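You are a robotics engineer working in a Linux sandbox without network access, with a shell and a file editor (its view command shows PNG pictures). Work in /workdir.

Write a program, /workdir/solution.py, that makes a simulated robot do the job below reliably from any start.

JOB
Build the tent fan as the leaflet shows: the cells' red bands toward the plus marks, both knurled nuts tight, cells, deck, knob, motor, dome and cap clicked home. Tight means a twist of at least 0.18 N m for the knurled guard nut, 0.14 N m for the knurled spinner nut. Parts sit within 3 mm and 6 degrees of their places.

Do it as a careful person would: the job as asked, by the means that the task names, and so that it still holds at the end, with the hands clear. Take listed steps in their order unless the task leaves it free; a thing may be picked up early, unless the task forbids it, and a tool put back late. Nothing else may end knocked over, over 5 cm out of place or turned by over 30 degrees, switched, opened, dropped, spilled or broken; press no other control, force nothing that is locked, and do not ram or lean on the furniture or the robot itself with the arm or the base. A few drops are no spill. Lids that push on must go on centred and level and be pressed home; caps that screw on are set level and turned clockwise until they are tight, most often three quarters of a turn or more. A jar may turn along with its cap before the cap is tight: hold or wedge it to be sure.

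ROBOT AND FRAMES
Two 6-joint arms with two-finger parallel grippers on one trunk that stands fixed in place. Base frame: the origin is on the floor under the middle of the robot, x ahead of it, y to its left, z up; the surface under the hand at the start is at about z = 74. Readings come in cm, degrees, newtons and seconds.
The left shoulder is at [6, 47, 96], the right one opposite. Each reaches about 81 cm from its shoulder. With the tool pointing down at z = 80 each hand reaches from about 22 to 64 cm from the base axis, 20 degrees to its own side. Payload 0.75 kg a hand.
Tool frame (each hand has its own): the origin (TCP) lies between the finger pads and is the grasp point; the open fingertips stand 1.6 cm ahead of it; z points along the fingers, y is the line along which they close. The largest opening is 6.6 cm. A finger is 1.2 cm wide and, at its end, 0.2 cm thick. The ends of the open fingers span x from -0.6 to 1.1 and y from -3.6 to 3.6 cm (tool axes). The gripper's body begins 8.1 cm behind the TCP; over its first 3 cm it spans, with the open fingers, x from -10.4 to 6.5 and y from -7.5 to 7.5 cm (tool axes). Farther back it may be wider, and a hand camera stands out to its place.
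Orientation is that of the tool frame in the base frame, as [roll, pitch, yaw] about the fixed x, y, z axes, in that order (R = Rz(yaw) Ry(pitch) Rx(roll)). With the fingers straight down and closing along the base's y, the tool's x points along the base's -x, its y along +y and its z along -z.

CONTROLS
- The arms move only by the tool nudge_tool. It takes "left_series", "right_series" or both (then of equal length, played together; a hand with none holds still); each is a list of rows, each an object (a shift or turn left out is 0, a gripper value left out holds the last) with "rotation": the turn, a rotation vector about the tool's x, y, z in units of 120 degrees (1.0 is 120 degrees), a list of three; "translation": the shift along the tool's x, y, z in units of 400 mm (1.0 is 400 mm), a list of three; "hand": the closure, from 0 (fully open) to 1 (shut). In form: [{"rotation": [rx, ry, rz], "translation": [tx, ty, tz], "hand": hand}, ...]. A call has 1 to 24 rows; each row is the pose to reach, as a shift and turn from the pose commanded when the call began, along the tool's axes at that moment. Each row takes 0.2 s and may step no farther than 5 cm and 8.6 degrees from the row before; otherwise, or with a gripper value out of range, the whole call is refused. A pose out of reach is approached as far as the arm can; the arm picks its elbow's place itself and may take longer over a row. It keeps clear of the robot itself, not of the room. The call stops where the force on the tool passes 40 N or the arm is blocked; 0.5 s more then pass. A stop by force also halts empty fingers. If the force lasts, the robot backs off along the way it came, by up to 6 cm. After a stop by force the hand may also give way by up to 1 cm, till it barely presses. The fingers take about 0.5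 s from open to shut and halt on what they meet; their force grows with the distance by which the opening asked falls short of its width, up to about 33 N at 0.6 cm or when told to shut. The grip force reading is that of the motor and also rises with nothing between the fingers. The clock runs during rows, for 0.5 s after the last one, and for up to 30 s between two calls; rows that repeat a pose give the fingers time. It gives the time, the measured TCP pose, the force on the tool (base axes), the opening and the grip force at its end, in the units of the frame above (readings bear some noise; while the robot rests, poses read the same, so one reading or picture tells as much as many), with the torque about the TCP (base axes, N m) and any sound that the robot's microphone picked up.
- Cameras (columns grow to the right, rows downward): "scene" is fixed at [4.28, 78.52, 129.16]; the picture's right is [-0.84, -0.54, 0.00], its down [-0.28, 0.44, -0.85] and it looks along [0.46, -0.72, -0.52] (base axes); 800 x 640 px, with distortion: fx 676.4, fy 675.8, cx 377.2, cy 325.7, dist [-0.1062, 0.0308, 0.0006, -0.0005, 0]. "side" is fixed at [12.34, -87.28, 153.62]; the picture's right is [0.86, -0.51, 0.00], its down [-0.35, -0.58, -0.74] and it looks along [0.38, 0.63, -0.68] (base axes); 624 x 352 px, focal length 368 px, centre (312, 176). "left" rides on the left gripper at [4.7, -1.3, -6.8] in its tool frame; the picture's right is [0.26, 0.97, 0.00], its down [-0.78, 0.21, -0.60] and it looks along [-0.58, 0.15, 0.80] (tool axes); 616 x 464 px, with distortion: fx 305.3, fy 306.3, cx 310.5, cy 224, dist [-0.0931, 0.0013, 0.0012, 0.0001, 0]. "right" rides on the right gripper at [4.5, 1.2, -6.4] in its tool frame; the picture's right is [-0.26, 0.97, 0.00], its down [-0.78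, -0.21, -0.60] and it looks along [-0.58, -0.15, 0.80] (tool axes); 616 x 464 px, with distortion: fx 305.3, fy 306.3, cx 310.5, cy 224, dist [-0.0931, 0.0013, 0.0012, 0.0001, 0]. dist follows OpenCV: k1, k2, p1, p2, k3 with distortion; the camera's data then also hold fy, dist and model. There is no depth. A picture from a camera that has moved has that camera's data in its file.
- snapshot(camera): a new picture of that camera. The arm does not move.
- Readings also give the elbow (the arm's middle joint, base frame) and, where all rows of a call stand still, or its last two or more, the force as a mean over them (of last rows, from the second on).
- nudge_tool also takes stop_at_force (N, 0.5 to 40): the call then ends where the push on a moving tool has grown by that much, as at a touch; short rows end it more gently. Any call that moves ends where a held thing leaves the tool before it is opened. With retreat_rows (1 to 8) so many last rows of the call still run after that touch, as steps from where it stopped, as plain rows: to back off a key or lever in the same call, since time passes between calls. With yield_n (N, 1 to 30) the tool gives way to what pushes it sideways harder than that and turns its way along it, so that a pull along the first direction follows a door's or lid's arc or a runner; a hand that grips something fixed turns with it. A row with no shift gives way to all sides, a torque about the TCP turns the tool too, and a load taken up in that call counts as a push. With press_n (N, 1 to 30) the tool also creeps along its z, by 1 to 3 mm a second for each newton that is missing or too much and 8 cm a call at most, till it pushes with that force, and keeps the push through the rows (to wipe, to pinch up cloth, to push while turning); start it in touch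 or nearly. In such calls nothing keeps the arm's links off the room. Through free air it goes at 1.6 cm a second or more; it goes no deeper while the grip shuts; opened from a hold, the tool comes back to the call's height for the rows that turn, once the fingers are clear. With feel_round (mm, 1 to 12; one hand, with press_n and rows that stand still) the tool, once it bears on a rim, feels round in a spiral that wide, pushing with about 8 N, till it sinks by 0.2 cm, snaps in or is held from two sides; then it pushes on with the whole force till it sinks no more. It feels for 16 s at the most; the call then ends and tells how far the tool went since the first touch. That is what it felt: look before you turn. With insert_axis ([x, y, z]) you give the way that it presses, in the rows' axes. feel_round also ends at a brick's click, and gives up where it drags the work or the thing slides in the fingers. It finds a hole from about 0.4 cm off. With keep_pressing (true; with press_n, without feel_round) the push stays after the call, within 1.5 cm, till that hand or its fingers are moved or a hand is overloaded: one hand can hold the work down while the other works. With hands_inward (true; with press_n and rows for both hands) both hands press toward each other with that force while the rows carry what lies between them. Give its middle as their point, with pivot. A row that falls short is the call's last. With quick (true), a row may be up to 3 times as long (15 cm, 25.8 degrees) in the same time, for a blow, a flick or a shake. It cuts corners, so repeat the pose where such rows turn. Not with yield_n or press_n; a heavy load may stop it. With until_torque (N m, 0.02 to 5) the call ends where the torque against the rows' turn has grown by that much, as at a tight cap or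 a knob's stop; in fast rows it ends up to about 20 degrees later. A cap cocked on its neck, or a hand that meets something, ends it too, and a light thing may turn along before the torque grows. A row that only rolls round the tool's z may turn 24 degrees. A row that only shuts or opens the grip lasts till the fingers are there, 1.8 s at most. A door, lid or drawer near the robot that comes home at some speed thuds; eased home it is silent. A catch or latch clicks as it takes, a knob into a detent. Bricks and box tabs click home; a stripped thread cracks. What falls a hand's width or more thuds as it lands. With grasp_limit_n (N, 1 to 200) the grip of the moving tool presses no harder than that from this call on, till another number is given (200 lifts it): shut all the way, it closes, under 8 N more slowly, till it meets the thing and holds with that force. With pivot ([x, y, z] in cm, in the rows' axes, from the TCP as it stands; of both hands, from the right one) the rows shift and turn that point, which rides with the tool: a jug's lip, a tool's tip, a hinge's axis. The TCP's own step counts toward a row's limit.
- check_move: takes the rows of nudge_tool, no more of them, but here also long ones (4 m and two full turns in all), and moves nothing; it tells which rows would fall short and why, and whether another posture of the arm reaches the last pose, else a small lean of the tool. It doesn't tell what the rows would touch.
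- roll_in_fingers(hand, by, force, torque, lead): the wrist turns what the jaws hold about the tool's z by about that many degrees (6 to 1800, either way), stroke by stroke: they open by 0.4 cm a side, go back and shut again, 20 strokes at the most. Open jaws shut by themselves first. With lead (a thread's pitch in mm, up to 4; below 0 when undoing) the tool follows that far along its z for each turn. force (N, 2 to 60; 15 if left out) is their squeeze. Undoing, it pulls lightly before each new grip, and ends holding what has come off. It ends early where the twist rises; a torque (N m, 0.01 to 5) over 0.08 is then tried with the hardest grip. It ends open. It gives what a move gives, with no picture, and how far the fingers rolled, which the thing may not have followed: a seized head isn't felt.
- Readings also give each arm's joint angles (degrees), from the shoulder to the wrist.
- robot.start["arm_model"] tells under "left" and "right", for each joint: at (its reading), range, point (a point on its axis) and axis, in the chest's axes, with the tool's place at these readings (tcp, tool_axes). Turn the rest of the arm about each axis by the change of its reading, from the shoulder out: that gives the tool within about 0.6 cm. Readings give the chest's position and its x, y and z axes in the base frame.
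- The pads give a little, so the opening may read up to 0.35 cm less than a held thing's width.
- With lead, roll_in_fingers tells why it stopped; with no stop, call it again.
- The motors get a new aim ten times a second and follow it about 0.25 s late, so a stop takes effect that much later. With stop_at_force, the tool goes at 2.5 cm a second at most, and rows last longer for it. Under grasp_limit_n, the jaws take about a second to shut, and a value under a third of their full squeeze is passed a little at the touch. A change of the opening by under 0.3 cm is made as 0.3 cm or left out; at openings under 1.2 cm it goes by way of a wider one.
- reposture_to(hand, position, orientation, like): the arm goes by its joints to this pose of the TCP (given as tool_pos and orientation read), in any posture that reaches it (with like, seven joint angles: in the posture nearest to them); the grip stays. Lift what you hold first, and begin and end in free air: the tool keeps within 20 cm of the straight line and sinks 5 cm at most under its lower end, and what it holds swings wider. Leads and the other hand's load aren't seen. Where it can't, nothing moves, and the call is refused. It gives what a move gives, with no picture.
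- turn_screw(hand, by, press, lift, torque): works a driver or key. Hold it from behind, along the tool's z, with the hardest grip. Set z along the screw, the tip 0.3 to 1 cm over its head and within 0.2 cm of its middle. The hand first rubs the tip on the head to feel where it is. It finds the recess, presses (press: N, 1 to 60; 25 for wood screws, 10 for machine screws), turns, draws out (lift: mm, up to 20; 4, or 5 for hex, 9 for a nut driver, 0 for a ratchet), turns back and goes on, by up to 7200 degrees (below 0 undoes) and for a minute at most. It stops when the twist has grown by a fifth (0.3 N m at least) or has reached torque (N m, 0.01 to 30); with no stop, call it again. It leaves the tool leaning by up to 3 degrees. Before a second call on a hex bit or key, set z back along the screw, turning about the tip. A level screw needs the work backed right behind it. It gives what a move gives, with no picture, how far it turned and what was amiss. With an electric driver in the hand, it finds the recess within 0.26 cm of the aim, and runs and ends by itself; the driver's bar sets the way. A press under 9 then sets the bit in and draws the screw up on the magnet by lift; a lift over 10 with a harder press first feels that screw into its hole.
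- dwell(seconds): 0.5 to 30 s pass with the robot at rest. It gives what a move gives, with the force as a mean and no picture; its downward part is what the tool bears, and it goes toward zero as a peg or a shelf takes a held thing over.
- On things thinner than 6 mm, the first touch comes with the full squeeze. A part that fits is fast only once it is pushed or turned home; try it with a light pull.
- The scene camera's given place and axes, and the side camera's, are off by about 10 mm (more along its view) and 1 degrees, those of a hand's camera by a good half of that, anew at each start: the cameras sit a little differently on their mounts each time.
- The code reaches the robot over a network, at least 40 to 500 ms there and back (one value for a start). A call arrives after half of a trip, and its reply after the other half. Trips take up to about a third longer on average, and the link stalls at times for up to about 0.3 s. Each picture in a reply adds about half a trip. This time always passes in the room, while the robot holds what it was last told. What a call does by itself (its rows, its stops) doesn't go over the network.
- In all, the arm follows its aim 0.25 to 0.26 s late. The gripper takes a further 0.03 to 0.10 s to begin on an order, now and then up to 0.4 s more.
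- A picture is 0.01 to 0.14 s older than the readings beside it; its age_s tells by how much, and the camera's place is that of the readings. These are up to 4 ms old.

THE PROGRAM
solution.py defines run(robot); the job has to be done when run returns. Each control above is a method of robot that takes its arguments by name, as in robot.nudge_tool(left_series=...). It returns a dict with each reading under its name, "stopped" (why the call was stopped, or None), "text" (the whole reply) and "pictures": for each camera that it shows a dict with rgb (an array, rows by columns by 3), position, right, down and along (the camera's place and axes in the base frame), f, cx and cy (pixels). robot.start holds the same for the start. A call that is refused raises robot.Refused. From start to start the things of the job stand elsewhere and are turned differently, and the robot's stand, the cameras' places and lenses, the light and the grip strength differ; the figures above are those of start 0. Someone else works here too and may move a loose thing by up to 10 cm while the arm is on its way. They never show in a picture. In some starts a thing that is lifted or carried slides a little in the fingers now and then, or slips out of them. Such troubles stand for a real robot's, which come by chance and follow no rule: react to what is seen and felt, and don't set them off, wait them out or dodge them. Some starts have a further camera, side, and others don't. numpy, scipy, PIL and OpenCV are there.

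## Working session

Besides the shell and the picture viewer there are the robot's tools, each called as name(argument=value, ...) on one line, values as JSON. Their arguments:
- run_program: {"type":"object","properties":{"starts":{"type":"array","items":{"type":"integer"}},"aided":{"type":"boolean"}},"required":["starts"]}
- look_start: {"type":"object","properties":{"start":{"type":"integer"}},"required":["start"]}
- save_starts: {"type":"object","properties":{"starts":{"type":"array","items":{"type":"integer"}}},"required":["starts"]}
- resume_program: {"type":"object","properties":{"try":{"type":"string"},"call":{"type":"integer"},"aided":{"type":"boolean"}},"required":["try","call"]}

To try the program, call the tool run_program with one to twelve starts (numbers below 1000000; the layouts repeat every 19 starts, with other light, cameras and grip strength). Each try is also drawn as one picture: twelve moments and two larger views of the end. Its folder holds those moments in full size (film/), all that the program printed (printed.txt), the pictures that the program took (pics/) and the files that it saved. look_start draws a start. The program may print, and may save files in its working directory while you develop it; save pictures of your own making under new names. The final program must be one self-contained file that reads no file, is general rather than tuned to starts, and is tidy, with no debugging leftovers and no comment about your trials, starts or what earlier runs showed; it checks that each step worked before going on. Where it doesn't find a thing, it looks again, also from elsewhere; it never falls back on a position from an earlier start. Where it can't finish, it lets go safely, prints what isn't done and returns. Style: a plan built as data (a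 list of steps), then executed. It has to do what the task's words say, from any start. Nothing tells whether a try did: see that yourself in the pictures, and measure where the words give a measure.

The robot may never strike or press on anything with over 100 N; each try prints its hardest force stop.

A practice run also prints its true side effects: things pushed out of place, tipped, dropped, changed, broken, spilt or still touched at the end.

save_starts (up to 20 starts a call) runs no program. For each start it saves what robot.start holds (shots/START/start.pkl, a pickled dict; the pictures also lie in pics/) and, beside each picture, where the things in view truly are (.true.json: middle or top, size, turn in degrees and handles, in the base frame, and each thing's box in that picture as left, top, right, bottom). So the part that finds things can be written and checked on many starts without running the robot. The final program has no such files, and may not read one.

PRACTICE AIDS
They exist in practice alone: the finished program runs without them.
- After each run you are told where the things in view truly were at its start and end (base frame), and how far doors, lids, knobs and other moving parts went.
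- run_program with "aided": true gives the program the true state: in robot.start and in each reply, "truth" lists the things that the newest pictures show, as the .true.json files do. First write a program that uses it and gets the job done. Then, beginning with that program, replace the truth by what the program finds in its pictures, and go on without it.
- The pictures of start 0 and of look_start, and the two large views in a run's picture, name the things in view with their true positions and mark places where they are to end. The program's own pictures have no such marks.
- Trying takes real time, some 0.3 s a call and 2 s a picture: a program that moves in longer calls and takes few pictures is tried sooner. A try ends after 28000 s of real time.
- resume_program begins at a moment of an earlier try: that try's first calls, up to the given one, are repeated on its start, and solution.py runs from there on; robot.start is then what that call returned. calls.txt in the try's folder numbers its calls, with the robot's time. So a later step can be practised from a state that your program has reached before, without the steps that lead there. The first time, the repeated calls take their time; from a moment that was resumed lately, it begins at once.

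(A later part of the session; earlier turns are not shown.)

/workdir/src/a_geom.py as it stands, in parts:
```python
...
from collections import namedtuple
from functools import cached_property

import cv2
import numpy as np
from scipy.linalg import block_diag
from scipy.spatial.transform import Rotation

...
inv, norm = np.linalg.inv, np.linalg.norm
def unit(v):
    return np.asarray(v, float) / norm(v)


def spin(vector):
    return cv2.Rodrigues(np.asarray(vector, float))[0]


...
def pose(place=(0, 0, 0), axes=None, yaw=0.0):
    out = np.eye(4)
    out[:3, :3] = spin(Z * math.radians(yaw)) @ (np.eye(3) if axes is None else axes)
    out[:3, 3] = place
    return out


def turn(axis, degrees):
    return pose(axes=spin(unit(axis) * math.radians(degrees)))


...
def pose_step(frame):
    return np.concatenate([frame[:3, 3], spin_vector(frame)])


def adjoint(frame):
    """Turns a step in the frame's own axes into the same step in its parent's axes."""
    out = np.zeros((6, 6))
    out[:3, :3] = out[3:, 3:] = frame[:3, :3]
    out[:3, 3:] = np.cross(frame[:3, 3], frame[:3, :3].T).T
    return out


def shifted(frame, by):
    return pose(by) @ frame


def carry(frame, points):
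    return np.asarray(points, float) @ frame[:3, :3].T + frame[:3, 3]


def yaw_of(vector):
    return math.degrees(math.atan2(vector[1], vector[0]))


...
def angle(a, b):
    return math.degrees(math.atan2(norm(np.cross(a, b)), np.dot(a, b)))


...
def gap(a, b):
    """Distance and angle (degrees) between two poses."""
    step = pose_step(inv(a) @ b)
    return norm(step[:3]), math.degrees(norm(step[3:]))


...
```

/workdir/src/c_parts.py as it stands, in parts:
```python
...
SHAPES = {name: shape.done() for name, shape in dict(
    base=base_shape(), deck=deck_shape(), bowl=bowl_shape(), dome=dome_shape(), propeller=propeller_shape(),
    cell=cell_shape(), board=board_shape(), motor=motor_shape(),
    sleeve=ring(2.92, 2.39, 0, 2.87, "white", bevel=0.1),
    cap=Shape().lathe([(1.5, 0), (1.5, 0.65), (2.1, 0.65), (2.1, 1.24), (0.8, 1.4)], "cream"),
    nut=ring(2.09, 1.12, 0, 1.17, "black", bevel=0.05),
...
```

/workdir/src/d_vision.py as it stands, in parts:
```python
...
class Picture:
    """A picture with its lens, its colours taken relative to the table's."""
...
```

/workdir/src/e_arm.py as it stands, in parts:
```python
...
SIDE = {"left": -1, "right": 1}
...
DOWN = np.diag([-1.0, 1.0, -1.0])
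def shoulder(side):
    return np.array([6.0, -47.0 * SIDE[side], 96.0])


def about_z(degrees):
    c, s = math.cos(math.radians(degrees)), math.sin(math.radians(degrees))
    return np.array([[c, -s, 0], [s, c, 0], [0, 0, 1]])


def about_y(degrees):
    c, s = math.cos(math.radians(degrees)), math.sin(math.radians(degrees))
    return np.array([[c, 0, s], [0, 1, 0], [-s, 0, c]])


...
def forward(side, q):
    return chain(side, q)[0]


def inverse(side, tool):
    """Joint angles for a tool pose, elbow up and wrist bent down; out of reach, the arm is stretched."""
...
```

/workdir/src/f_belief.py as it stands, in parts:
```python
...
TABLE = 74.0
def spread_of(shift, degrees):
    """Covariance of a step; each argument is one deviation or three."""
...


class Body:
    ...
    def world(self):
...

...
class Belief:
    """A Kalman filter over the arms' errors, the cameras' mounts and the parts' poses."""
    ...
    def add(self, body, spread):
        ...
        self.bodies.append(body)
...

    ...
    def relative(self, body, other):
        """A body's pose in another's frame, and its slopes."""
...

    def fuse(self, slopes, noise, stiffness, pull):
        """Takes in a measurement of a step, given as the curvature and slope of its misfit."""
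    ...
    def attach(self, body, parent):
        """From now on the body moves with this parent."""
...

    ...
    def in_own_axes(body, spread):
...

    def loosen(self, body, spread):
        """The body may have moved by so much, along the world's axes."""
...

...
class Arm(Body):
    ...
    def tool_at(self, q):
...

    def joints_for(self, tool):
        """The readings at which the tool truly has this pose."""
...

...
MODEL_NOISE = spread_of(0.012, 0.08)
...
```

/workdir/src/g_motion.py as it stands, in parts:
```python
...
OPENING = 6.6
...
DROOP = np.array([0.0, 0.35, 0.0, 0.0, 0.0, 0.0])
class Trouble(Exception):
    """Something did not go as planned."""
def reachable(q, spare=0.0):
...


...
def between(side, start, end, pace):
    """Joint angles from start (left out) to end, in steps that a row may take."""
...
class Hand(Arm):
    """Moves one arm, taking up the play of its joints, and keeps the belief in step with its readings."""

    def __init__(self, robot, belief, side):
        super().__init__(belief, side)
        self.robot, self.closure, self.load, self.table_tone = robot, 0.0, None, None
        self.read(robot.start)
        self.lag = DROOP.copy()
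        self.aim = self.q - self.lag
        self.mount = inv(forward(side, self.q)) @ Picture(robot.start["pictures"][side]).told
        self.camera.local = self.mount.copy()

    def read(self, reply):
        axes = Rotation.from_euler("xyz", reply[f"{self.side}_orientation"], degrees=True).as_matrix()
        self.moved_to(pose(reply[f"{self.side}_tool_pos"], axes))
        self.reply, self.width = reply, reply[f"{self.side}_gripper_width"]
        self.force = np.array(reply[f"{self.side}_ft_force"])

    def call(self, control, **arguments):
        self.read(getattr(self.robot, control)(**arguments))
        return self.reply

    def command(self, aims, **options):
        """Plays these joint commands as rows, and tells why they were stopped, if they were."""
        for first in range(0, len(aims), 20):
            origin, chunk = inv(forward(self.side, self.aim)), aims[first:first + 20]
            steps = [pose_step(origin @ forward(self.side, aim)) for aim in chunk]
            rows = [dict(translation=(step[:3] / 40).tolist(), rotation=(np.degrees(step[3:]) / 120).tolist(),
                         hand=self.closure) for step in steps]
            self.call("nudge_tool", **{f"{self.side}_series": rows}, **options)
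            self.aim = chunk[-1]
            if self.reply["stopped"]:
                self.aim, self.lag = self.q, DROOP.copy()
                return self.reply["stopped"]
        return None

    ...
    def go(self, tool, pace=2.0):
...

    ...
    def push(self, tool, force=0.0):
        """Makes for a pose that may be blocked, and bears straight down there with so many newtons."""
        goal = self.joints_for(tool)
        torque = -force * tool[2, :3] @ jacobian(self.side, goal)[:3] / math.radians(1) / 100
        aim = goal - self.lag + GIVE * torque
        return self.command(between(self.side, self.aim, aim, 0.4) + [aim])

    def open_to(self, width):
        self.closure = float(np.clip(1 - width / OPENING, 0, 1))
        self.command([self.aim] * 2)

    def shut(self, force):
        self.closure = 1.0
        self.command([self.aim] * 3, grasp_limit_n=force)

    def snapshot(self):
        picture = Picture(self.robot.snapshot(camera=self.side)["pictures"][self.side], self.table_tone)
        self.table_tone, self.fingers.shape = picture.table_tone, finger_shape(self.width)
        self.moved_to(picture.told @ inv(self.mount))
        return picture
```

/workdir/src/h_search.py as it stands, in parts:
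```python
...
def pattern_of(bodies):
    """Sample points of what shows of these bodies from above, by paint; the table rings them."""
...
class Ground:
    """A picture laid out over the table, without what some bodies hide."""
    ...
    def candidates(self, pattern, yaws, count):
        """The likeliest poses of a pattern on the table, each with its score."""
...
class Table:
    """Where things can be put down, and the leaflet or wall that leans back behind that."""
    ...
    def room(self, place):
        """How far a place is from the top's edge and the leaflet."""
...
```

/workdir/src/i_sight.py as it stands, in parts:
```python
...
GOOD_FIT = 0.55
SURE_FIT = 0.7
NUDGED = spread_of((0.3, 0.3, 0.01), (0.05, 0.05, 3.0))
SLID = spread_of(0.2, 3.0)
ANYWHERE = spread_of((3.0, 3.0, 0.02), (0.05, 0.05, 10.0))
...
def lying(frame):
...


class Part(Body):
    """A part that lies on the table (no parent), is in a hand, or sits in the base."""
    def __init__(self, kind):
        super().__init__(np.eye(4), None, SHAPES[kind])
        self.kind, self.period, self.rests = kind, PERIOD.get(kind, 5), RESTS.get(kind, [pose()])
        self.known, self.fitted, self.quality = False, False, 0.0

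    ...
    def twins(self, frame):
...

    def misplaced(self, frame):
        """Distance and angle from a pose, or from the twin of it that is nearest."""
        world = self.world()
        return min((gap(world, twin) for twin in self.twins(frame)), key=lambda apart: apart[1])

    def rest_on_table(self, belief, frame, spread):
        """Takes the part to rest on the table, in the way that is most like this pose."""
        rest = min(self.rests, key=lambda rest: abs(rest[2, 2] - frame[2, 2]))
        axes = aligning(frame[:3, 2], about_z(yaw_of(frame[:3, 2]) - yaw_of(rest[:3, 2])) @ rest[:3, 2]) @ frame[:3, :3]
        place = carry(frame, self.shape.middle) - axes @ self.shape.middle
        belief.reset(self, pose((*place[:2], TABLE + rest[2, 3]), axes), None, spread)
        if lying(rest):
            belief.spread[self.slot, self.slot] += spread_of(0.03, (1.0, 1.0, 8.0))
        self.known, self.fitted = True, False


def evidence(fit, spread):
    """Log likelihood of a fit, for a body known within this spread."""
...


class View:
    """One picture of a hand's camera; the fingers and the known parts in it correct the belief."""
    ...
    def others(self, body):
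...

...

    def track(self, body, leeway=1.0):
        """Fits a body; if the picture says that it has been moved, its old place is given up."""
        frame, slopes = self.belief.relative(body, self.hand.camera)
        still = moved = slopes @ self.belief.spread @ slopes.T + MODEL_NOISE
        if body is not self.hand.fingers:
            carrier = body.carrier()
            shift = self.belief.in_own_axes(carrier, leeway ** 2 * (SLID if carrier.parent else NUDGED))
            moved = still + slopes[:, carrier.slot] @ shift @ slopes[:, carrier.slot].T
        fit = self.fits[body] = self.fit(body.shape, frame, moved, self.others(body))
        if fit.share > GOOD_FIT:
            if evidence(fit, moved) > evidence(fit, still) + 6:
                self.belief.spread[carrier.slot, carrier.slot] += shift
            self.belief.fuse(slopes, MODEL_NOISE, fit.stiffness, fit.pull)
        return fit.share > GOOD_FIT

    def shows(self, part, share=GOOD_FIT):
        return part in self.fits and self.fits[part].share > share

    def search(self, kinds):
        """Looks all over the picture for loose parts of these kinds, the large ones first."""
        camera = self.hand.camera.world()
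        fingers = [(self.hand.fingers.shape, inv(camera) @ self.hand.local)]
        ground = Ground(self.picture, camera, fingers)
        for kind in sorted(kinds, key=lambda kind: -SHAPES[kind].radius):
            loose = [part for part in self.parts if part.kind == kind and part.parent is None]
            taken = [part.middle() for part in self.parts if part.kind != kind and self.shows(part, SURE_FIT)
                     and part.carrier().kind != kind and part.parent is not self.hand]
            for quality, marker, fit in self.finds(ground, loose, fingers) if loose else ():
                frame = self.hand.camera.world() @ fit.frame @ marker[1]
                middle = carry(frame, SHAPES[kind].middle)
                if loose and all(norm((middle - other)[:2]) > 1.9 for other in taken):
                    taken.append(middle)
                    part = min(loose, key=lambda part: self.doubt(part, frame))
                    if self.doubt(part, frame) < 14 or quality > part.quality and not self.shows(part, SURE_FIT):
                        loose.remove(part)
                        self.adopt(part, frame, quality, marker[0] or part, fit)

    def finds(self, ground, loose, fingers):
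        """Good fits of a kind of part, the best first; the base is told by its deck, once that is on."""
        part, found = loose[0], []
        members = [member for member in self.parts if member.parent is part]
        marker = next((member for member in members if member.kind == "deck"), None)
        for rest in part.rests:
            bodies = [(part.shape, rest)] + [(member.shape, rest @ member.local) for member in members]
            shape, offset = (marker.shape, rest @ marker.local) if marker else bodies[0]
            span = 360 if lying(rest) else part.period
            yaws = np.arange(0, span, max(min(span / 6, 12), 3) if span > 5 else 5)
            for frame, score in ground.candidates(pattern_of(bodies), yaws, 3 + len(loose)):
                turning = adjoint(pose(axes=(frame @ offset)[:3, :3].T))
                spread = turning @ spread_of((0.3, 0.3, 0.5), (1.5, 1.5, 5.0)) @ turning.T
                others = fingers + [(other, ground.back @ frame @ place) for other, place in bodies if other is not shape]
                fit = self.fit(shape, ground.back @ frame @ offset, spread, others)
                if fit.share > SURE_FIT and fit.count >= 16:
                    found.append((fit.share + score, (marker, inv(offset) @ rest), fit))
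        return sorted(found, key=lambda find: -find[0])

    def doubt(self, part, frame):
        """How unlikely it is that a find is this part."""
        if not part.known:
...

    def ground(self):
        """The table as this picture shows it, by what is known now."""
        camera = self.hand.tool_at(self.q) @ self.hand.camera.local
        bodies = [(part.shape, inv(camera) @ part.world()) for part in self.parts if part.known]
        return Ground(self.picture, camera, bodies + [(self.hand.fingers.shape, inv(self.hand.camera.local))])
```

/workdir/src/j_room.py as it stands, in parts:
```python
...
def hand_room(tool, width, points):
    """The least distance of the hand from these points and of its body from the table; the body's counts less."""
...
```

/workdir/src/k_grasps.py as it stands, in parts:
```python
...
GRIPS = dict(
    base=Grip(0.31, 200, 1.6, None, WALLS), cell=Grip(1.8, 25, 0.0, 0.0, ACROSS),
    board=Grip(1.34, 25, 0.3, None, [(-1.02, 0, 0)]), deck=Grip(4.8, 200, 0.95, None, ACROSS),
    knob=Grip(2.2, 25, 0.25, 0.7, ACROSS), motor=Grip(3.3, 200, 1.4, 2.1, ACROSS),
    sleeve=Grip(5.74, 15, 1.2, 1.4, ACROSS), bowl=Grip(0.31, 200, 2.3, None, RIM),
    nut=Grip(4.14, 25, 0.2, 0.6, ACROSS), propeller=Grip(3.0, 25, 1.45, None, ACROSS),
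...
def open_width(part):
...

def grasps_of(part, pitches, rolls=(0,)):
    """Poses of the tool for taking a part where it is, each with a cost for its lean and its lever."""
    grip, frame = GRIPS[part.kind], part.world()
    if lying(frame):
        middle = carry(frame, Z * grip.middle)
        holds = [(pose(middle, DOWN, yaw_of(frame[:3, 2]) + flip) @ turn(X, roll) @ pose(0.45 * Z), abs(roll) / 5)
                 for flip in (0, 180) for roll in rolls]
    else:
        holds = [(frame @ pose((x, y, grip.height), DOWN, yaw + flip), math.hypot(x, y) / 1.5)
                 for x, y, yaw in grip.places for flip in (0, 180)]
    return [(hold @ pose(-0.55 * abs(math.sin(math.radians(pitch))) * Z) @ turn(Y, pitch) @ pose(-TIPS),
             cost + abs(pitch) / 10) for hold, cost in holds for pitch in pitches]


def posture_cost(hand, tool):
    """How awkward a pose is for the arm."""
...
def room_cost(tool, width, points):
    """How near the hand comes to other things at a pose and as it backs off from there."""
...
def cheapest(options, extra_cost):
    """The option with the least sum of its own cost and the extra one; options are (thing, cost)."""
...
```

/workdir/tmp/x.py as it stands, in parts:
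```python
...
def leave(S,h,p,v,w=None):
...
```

View /workdir/tmp/m.png

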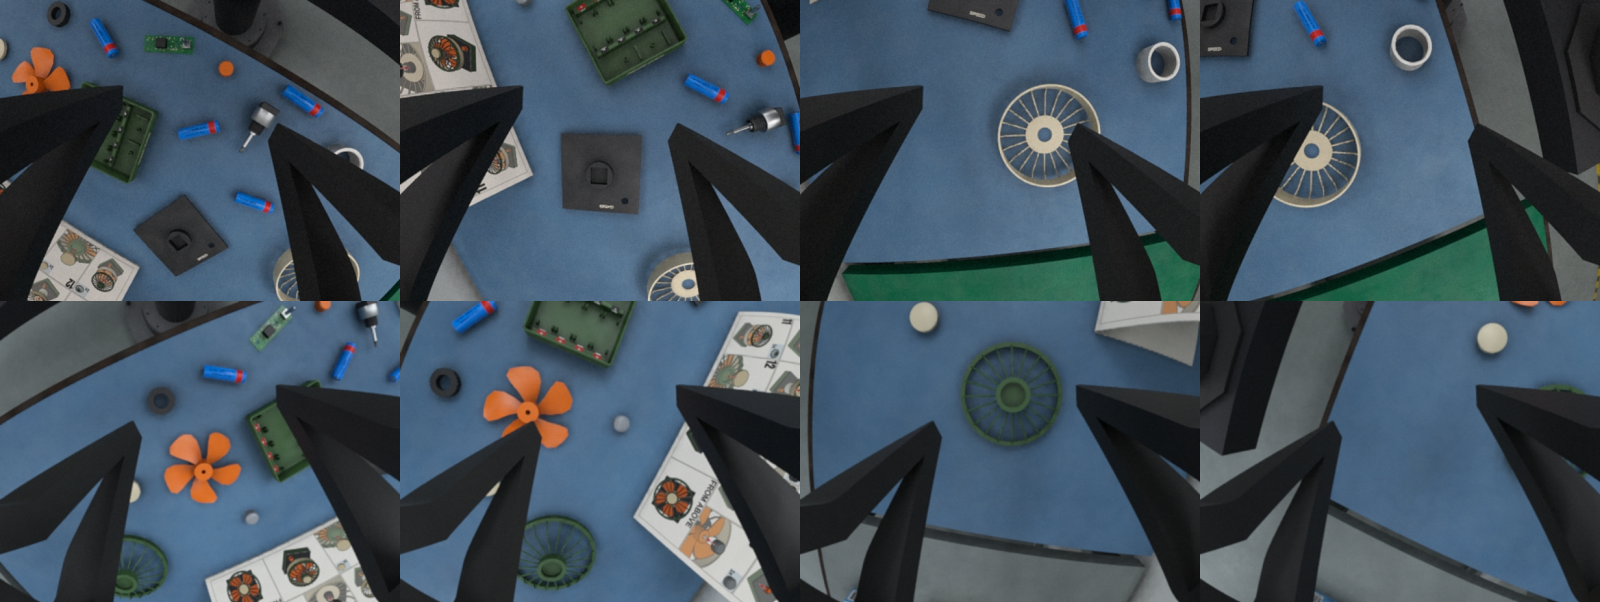

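```bash
cd /workdir && python3 - <<'EOF'
s=open('/workdir/src/i_sight.py').read()
a=s.index('    def track(self, body'); b=s.index('    def shows(')
s=s[:a]+'''    def track(self, body, leeway=1.0, found=None):
        """Fits a body where it is expected or was found; if it seems to have been moved, its old place is given up."""
        frame, slopes = self.belief.relative(body, self.hand.camera)
        still = moved = slopes @ self.belief.spread @ slopes.T + MODEL_NOISE
        if body is not self.hand.fingers:
            carrier = body.carrier()
            shift = self.belief.in_own_axes(carrier, leeway ** 2 * (SLID if carrier.parent else NUDGED))
            moved = still + slopes[:, carrier.slot] @ shift @ slopes[:, carrier.slot].T
        start, spread = (frame, moved) if found is None else (found, spread_of(0.15, 1.5))
        fit = self.fit(body.shape, start, spread, self.others(body))
        vague = body is not self.hand.fingers and np.trace(spread[:3, :3]) > 1.0
        if vague and (fit.share < SURE_FIT or fit.count < 40):
            fit = fit._replace(share=0.0)
        self.fits[body] = fit
        if fit.share > GOOD_FIT:
            fit = fit._replace(pull=fit.pull + fit.stiffness @ pose_step(inv(frame) @ start))
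            if evidence(fit, moved) > evidence(fit, still) + 6:
                self.belief.spread[carrier.slot, carrier.slot] += shift
            self.belief.fuse(slopes, MODEL_NOISE, fit.stiffness, fit.pull)
        return fit.share > GOOD_FIT

'''+s[b:]
a=s.index('    def search('); b=s.index('    def ground(')
s=s[:a]+'''    def search(self, kinds):
        """Looks all over the picture for loose parts of these kinds, the large ones first."""
        camera = self.hand.camera.world()
        fingers = [(self.hand.fingers.shape, inv(camera) @ self.hand.local)]
        ground = Ground(self.picture, camera, fingers)
        for kind in sorted(kinds, key=lambda kind: -SHAPES[kind].radius):
            loose = [part for part in self.parts if part.kind == kind and part.parent is None]
            taken = [part for part in self.parts if part.parent is None and part.kind != kind and self.shows(part, SURE_FIT)]
            for quality, seen in self.finds(ground, loose, fingers) if loose else ():
                frame = self.hand.camera.world() @ seen
                middle = carry(frame, SHAPES[kind].middle)
                if loose and all(norm((middle - part.middle())[:2]) > max(0.7 * part.shape.radius, 1.6) for part in taken):
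                    part = min(loose, key=lambda part: self.doubt(part, frame))
                    if self.doubt(part, frame) < 14 or quality > part.quality and not self.shows(part, SURE_FIT):
                        self.adopt(part, frame)
                        part.quality = quality
                        taken.append(loose.pop(loose.index(part)))

    def marker(self, part):
        """The base is told by its deck, once that is on."""
        return next((other for other in self.parts if other.parent is part and other.kind == "deck"), part)

    def finds(self, ground, loose, fingers):
        """The quality and the pose in the camera's frame of each good fit of a kind of part, the best first."""
        part, marker, found = loose[0], self.marker(loose[0]), []
        members = {other: inv(part.world()) @ other.world() for other in self.parts if part in (other, other.parent)}
        for rest in part.rests:
            pattern = pattern_of([(member.shape, rest @ place) for member, place in members.items()])
            span = 360 if lying(rest) else part.period
            for frame, score in ground.candidates(pattern, np.arange(0, span, np.clip(span / 6, 5, 12)), 3 + len(loose)):
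                seen = {member: ground.back @ frame @ rest @ place for member, place in members.items()}
                turning = adjoint(pose(axes=(frame @ rest @ members[marker])[:3, :3].T))
                fit = self.fit(marker.shape, seen.pop(marker), turning @ spread_of((0.3, 0.3, 0.5), (1.5, 1.5, 5.0)) @ turning.T,
                               fingers + [(member.shape, place) for member, place in seen.items()])
                if fit.share > SURE_FIT and fit.count >= 12:
                    found.append((fit.share + score, fit.frame @ inv(members[marker])))
        return sorted(found, key=lambda find: -find[0])

    def doubt(self, part, frame):
        """How unlikely it is that a find is this part."""
        if not part.known:
            return 9.0
        distance = norm((carry(frame, part.shape.middle) - part.middle())[:2])
        if distance > 2 and self.shows(part, SURE_FIT):
            return math.inf
        crossing = angle(frame[:3, 2], part.world()[:3, 2])
        return distance + min(crossing, 180 - crossing, 20) / 4

    def adopt(self, part, frame):
        marker, frame = self.marker(part), part.twin_of(frame)
        distance, degrees = gap(part.world(), frame)
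        if not part.known or degrees > 11:
            part.rest_on_table(self.belief, frame, ANYWHERE)
        elif distance < 1.0 and self.shows(marker, SURE_FIT):
            return
        self.track(marker, 20.0, inv(self.hand.camera.world()) @ frame @ inv(part.world()) @ marker.world())

'''+s[b:]
a=s.index('    def misplaced('); b=s.index('    def rest_on_table(')
s=s[:a]+'''    def twin_of(self, frame):
        """Of the poses that look like this one, the nearest to the part's own."""
        return max(self.twins(frame), key=lambda twin: np.trace(self.world()[:3, :3].T @ twin[:3, :3]))

    def misplaced(self, frame):
        return gap(self.world(), self.twin_of(frame))

'''+s[b:]
open('/workdir/src/i_sight.py','w').write(s)
EOF
./py tmp/sv.py
```

```text
0 19 s 15 ['base 1.0 1', 'board 1.0 1', 'knob 1.0 1', 'sleeve 99.0 0', 'nut 1.1 2', 'propeller 1.1 0', 'spinner 1.1 2', 'dome 1.3 1', 'cap 1.1 0']
2 20 s 16 []
1 19 s 16 ['deck 0.4 90']
3 19 s 16 []
6 19 s 16 ['deck 0.8 1', 'propeller 0.9 1', 'dome 0.9 0', 'cap 0.8 1']
4 20 s 16 []
5 20 s 16 []
7 20 s 16 []
8 18 s 15 ['base 99.0 0']
9 19 s 16 []
```

```bash
cd /workdir && python3 - <<'EOF'
s=open('/workdir/src/g_motion.py').read()
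s=s.replace('''    def __init__(self, robot, belief, side):
        super().__init__(belief, side)
        self.robot, self.closure, self.load, self.table_tone = robot, 0.0, None, None
''','''    def __init__(self, robot, belief, side, sounds):
        super().__init__(belief, side)
        self.robot, self.sounds, self.closure, self.load, self.table_tone = robot, sounds, 0.0, None, None
''')
s=s.replace('''        self.reply, self.width = reply, reply[f"{self.side}_gripper_width"]
        self.force = np.array(reply[f"{self.side}_ft_force"])

    def call(self, control, **arguments):
        self.read(getattr(self.robot, control)(**arguments))
        return self.reply
''','''        self.width = reply[f"{self.side}_gripper_width"]
        self.force, self.twist = reply[f"{self.side}_ft_force"][2], reply[f"{self.side}_ft_torque"][2]

    def call(self, control, **arguments):
        try:
            reply = getattr(self.robot, control)(**arguments)
        except self.robot.Refused as refusal:
            raise Trouble(f"{control} was refused: {refusal}") from refusal
        for line in reply["text"].splitlines():
            if line.startswith("heard:"):
                self.sounds += [sound for sound in ("snap", "pop", "crack") if sound in line]
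        return reply
''')
s=s.replace('''            self.call("nudge_tool", **{f"{self.side}_series": rows}, **options)
            self.aim = chunk[-1]
            if self.reply["stopped"]:
                self.aim, self.lag = self.q, DROOP.copy()
                return self.reply["stopped"]
''','''            reply = self.call("nudge_tool", **{f"{self.side}_series": rows}, **options)
            self.read(reply)
            self.aim = chunk[-1]
            if reply["stopped"]:
                self.aim, self.lag = self.q, DROOP.copy()
                return reply["stopped"]
''')
s=s.replace('''        return self.command(between(self.side, self.aim, aim, 0.4) + [aim])
''','''        return self.command(between(self.side, self.aim, aim, 0.4) + [aim])

    def relax(self):
        """Brings the command to where the joints are, so that nothing makes them drift."""
        self.lag = DROOP.copy()
        self.command([self.q - self.lag] * 2)

    def roll(self, degrees, step, about=(0, 0, 0), **options):
        """Turns about the tool's z through this point, on top of whatever push there is."""
        start, count = forward(self.side, self.aim) @ pose(about), math.ceil(abs(degrees) / step)
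        return self.command([inverse(self.side, start @ turn(Z, degrees * (k + 1) / count) @ inv(pose(about)))
                             for k in range(count)], **options)
''')
s=s.replace('''Picture(self.robot.snapshot(camera=self.side)["pictures"]''','''Picture(self.call("snapshot", camera=self.side)["pictures"]''')
open('/workdir/src/g_motion.py','w').write(s)

s=open('/workdir/src/k_grasps.py').read()
s=s.replace('''    return [(hold @ pose(-0.55''','''    return [(hold @ pose(-0.55''')
open('/workdir/src/k_grasps.py','w').write(s)
EOF
cat > src/l_bench.py <<'EOF'


# ---------------------------------------------------------------- the bench: hands, parts and looking for them

KINDS = ("base", "cell", "cell", "cell", "cell", "board", "deck", "knob", "motor", "sleeve", "bowl", "nut",
         "propeller", "spinner", "dome", "cap")
# Places on the left arm's side at which it looks, round by round; the right arm's are their mirror images.
SURVEY = (((38, 12), (57, 10), (60, 40), (38, 44)), ((48, 56), (32, 28), (50, 26), (66, 22), (48, -3), (32, -2)))


class Bench:
    """All that is known of the work."""

    def __init__(self, robot):
        self.belief, self.sounds = Belief(), []
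        self.hands = [Hand(robot, self.belief, side, self.sounds) for side in SIDE]
        self.parts = [self.belief.add(Part(kind), np.zeros((6, 6))) for kind in KINDS]
        self.base, self.table, self.builder, self.site = self.parts[0], None, None, None

    def loose(self, kind=None):
        return [part for part in self.parts if part.parent is None and kind in (None, part.kind)]

    def points(self, *left_out):
        """What a hand must keep clear of."""
        clouds = [carry(part.world(), part.shape.cloud) for part in self.parts
                  if part.known and part not in left_out and part.parent not in self.hands]
        return np.concatenate([self.table.wall if self.table else np.zeros((0, 3)), *clouds])

    def park(self, hand):
        home = pose(shoulder(hand.side) + (20, 0, 6), DOWN)
        if gap(hand.local, home)[0] > 4:
            travel(hand, hand.joints_for(home), self.points())

    def travel(self, hand, goal):
        for other in self.hands:
            if other is not hand:
                self.park(other)
        travel(hand, goal, self.points())

    def look(self, hand, kinds=()):
        """Takes a view, and searches it for these kinds of part and for those that are not where they were."""
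        for part in self.parts:
            if part.fitted and part.kind in ("bowl", "propeller", "dome"):
                self.belief.loosen(part, spread_of(0.01, (0.05, 0.05, 3.0)))
        view = View(hand, self.parts)
        gone = {part.kind for part in self.loose()
                if view.marker(part) in view.fits and view.fits[view.marker(part)].count > 25 and not view.has(part)}
        if gone or kinds:
            view.search(gone | set(kinds))
        return view

    def look_at(self, hand, target, distance, kinds=(), roll=None):
        """Views a place from as straight above as the arm allows, in the part of the picture that the fingers leave."""
        line, points = hand.mount[:3, :3] @ unit((0, -0.2, 1)), self.points()
        facing, wanted = about_z(yaw_of(target - shoulder(hand.side))), hand.q.copy()
        wanted[5], options = wanted[5] if roll is None else roll, []
        for out, aside, yaw in product((-15, 0, 15, 25, 35), range(-24, 25, 12), range(-165, 166, 15)):
            axes = facing @ about_y(-out) @ spin(X * math.radians(aside)) @ about_z(yaw) @ DOWN
            q = hand.joints_for(pose(target - axes @ (line * distance + hand.mount[:3, 3]), axes))
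            if reachable(q, 5):
                options.append((q, max(angle(axes @ line, -Z), 8) + 0.05 * np.abs(q - wanted).sum()
                                + (0 if roll is None else 0.2 * abs(q[5] - roll))))
        q, _ = cheapest(options, lambda q: math.inf if hand_room(hand.tool_at(q), OPENING, points) < 2 else 0)
        if q is None:
            return None
        if not hand.load and hand.closure:
            hand.open_to(OPENING)
        self.travel(hand, q)
        return self.look(hand, kinds)

    def nearer_hand(self, place):
        """The builder if it reaches the place well, or else the hand whose shoulder is nearer."""
        return min(self.hands, key=lambda hand: max(reach_to(hand, place), 55) - (hand is self.builder))


def reach_to(hand, places):
    return norm(np.asarray(places)[..., :2] - shoulder(hand.side)[:2], axis=-1)


def survey(bench):
    """Looks over the table until every part is found; the first round also maps the table."""
    for targets in SURVEY:
        views = []
        for hand, (x, y) in product(bench.hands, targets):
            missing = {part.kind for part in bench.parts if not part.known}
            if missing or not bench.table:
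                views.append(bench.look_at(hand, np.array((x, -SIDE[hand.side] * y, TABLE)), 33,
                                           missing if bench.table else set(KINDS)))
        bench.table = bench.table or Table([view.ground() for view in views if view])
    missing = [part.kind for part in bench.parts if not part.known]
    if missing:
        raise Trouble("found no " + ", no ".join(missing))


def locate(bench, part):
    """Makes sure of where a loose part is and how it is turned; failing that, looks for it elsewhere."""
    for distance, roll in ((25, None), (36, None), (28, 90), (28, -90), (None, None), (25, None)):
        if distance is None:
            part.known = False
            survey(bench)
            continue
        hand = bench.nearer_hand(part.middle())
        view = bench.look_at(hand, part.middle(), distance, {part.kind}, roll)
        if view and part.known and view.has(part, SURE_FIT):
            return
    raise Trouble(f"the {part.kind} does not show")
EOF
cat > src/m_moves.py <<'EOF'


# ---------------------------------------------------------------- picking up, putting down, making room

SPOTS = np.array([(x, y, TABLE) for x in range(24, 70, 2) for y in range(-70, 71, 2)], float)
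PITCHES = (0, -15, 15, -25, 25, -35, 35, -42, 42, -50, 50)
SITE_RADIUS = 9.3


def in_hand(bench, hand):
    """Takes a view, which has to show the load in the fingers."""
    view, part = bench.look(hand), hand.load
    if hand.width < GRIPS[part.kind].width - 0.7 or not any(
            view.shows(part) or view.track(part, leeway) for leeway in (2.0, 4.0)):
        raise Trouble(f"the {part.kind} is not in the fingers as it was")
    return view


def pick(bench, hand, part, tool):
    grasp, planned, grip = inv(part.world()) @ tool, part.middle(), GRIPS[part.kind]
    hand.open_to(open_width(part))
    bench.travel(hand, hand.joints_for(tool @ pose(-6 * Z)))
    for backs in ((2.5,), (1.0,), (0.3, 0.0)):
        if not bench.look(hand).has(part) or norm(part.middle() - planned) > 1.2:
            raise Trouble(f"the {part.kind} is not where it was")
        for back in backs:
            hand.go(part.world() @ grasp @ pose(-back * Z))
    hand.shut(grip.force)
    if abs(hand.width - grip.width + 0.1) > 0.5:
        raise Trouble(f"the fingers missed the {part.kind}")
    bench.belief.attach(part, hand)
    bench.belief.loosen(part, SLID)
    hand.load = part
    hand.go(shifted(hand.local, 2.5 * Z))
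    in_hand(bench, hand)


def withdraw(hand, distance):
    hand.go(hand.local @ pose(-distance * Z))


def put(bench, hand, frame):
    part = hand.load
    bench.travel(hand, hand.joints_for(shifted(frame, 2.5 * Z) @ inv(part.local)))
    in_hand(bench, hand)
    tool = frame @ inv(part.local)
    for height in (1.0, 0.3):
        hand.go(shifted(tool, height * Z))
    hand.push(shifted(tool, -0.2 * Z))
    hand.push(hand.local)
    hand.open_to(open_width(part))
    hand.load = None
    part.rest_on_table(bench.belief, part.world(), NUDGED)
    withdraw(hand, 5)


def footprint(part):
    """The radius of the room that a part needs on the table, with that for the fingers."""
    across = norm((part.shape.points - part.shape.middle) @ part.rests[0][:2, :3].T, axis=1).max()
    return max(across + 0.7, GRIPS[part.kind].width / 2 + 3)


def distances(places, part):
    return cKDTree(carry(part.world(), part.shape.cloud)[:, :2]).query(np.asarray(places)[..., :2])[0]


def blockers(bench, part, place):
    return [other for other in bench.loose() if other is not part and distances(place, other) < footprint(part)]


def crowding(bench, part):
    """For each spot, the cost of moving what is in this part's way there; off the table it is endless."""
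    radius = footprint(part)
    cost = np.array([0 if bench.table.room(spot) > radius - 0.5 else math.inf for spot in SPOTS])
    for other in bench.loose():
        if other is not part:
            short = radius - distances(SPOTS, other)
            cost += (short > 0) * (5 + other.shape.radius / 3) + np.clip(short + 2, 0, 2) / 5
    return cost


def choose_site(bench):
    """Chooses the arm that builds and the place where it does so with the least moving about."""
    best, crowded = math.inf, crowding(bench, bench.base)
    late = [part for part in bench.parts if KINDS.index(part.kind) > KINDS.index("bowl")]
    crowded += sum(3.0 * (distances(SPOTS, part) < 17) for part in late)
    for hand in bench.hands:
        cost = crowded + (np.abs(reach_to(hand, SPOTS) - 43) / 5) ** 3 + np.maximum(28 - np.abs(SPOTS[:, 1]), 0) / 2
        cost += sum(3.0 for part in bench.parts if reach_to(hand, part.middle()) > 68)
        if cost.min() < best:
            best, bench.builder, bench.site = cost.min(), hand, SPOTS[cost.argmin()]
    if best == math.inf:
        raise Trouble("there is no room to build")


def remoteness(bench, part, places, reclining):
    """How much is left to do with a part that lies there before the builder can use it."""
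    reach, from_site = reach_to(bench.builder, places), norm((places - bench.site)[..., :2], axis=-1)
    cost = np.interp(reach, (26, 34, 52, 57, 57.5, 68, 69, 120), (8, 0, 0, 1.5, 8, 11, 17, 22))
    if part is bench.base:
        return np.where(from_site < 1.5, 0, 9 + cost)
    if part.kind == "motor" and reclining:
        cost = np.interp(reach, (26, 44, 54, 60, 68, 69, 120), (20, 13, 9, 9, 14, 20, 25))
    return cost + np.maximum(21 - from_site, 0) / 3 + np.where(from_site < SITE_RADIUS + footprint(part), 99, 0)


def destinations(bench, hand, part, spoken_for):
    """The best few poses in which this hand might put a part down, with their costs."""
    crowded, reach, options = crowding(bench, part), reach_to(hand, SPOTS), []
    for place, radius in spoken_for:
        crowded[norm((SPOTS - place)[:, :2], axis=1) < radius + footprint(part) - 1] = math.inf
    if len(spoken_for) > 1:
        crowded[crowded > 5] = math.inf
    for rest in part.rests[::2]:
        cost = crowded + remoteness(bench, part, SPOTS, lying(rest)) + norm(SPOTS - part.middle(), axis=1) / 50
        rank = cost + np.interp(reach, (24, 30, 57, 70, 72), (99, 0, 0, 5, 99))
        for _ in range(7):
            index = rank.argmin()
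            if rank[index] > 90:
                break
            inward = yaw_of(shoulder(bench.builder.side) - SPOTS[index])
            for yaw in range(-180, 180, 15):
                frame = pose(SPOTS[index], yaw=inward + yaw) @ rest
                frame[:2, 3] += SPOTS[index, :2] - carry(frame, part.shape.middle)[:2]
                options.append((frame, cost[index] + (abs(yaw) / 15 if part.kind == "motor" and lying(rest) else 0)))
            rank[norm(SPOTS - SPOTS[index], axis=1) < 5] = math.inf
    return options


def landing(hand, part, grasp, options, points):
    """The cheapest of these poses for a part so held; one that is stood up may lean a little and settle."""
    def eased(frame, cost):
        pointing = (frame @ grasp)[:3, 2]
        over = angle(pointing, -Z) - 47
        if over > 0 and lying(part.world()) and not lying(frame):
            edge = frame[:3, 3] + 1.3 * unit(pointing * (1, 1, 0))
            frame, cost = pose(edge) @ turn(np.cross(Z, pointing), min(over, 12)) @ pose(-edge) @ frame, cost + over / 4
        return frame, cost

    def cost_there(frame):
        cost = posture_cost(hand, frame @ grasp)
        return cost if cost == math.inf else cost + room_cost(frame @ grasp, open_width(part), points)
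    return cheapest([eased(*option) for option in options if (option[0] @ grasp)[2, 2] < -0.45], cost_there)


def plan_move(bench, part, spoken_for, points, worst):
    """The hand, its pose at the part and the part's next pose, or None if all cost more than worst."""
    best = None
    for hand in bench.hands:
        options = destinations(bench, hand, part, spoken_for) if reach_to(hand, part.middle()) < 84 else []
        least = min((cost for _, cost in options), default=math.inf)
        clear = points if spoken_for[1:] else bench.points(*(other for other in bench.loose() if other is not bench.base), part)
        grasps = [(tool, cost + posture_cost(hand, tool)) for tool, cost in grasps_of(part, PITCHES)] if options else []
        for tool, cost in sorted(grasps, key=lambda grasp: grasp[1]):
            if cost + least >= worst:
                break
            cost += room_cost(tool, open_width(part), points)
            if cost + least < worst:
                cheap = [(frame, there) for frame, there in options if cost + there < worst]
                frame, there = landing(hand, part, inv(part.world()) @ tool, cheap, clear)
                if cost + there < worst:
                    best, worst = (hand, tool, frame), cost + there
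    return best


def move(bench, part, spoken_for=()):
    """Takes a part to a better place, or else moves away one of the parts that hinder this."""
    plan = plan_move(bench, part, spoken_for, bench.points(part), 90)
    if plan:
        hand, tool, frame = plan
        claim = carry(frame, part.shape.middle), footprint(part)
        in_the_way = blockers(bench, part, claim[0])
    else:
        claim = part.middle(), footprint(part) + 3
        in_the_way = sorted((other for other in bench.loose() if other is not part and distances(claim[0], other) < 13
                             and not (other is bench.base and other.placed)), key=lambda other: distances(claim[0], other))
    if plan and not in_the_way:
        pick(bench, hand, part, tool)
        put(bench, hand, frame)
    elif in_the_way and len(spoken_for) < 2:
        locate(bench, in_the_way[0])
        move(bench, in_the_way[0], (*spoken_for, claim))
    else:
        raise Trouble(f"neither hand can move the {part.kind}")


def place_base(bench):
    for _ in range(10):
        locate(bench, bench.base)
        if norm((bench.base.middle() - bench.site)[:2]) < 3:
            bench.base.placed = True
            return
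        move(bench, bench.base)
    raise Trouble("the base does not get to its place")


def seating(bench, part, seat, grasp):
    """Of the twins of a seat, the one that suits the builder best with this grasp, and its cost."""
    return cheapest([(twin, angle((twin @ grasp)[:3, 2], -Z) / 3) for twin in part.twins(seat)],
                    lambda twin: posture_cost(bench.builder, bench.base.world() @ twin @ grasp))


def fetch(bench, part, seat):
    """Gets a part into the builder's fingers from straight above, moving it first if need be."""
    hand = bench.builder
    for _ in range(8):
        locate(bench, part)
        points, back = bench.points(part), inv(part.world())
        grasps = [(tool, cost + posture_cost(hand, tool)) for tool, cost in grasps_of(part, (0,))]
        tool, cost = cheapest(grasps, lambda tool: room_cost(tool, open_width(part), points)
                              + seating(bench, part, seat, back @ tool)[1])
        if cost < 14:
            return pick(bench, hand, part, tool)
        move(bench, part)
    raise Trouble(f"the {part.kind} does not get within reach")
EOF
python3 - <<'EOF'
s=open('/workdir/src/a_geom.py').read()
s=s.replace('from functools import cached_property\n','from functools import cached_property\nfrom itertools import product\n').replace('from scipy.spatial.transform','from scipy.spatial import cKDTree\nfrom scipy.spatial.transform')
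open('/workdir/src/a_geom.py','w').write(s)
s=open('/workdir/src/i_sight.py').read()
s=s.replace('''    def search(self, kinds):''','''    def has(self, part, share=GOOD_FIT):
        return self.shows(self.marker(part), share)

    def search(self, kinds):''')
s=s.replace("self.known, self.fitted, self.quality = False, False, 0.0","self.known, self.fitted, self.placed, self.quality = False, False, False, 0.0")
open('/workdir/src/i_sight.py','w').write(s)
s=open('/workdir/src/k_grasps.py').read()
s=s.replace("def grasps_of(part, pitches, rolls=(0,)):","def grasps_of(part, pitches):").replace("for flip in (0, 180) for roll in rolls]","for flip in (0, 180) for roll in (0, -12, 12, -24, 24)]")
open('/workdir/src/k_grasps.py','w').write(s)
EOF
```

```text
(no output)
```

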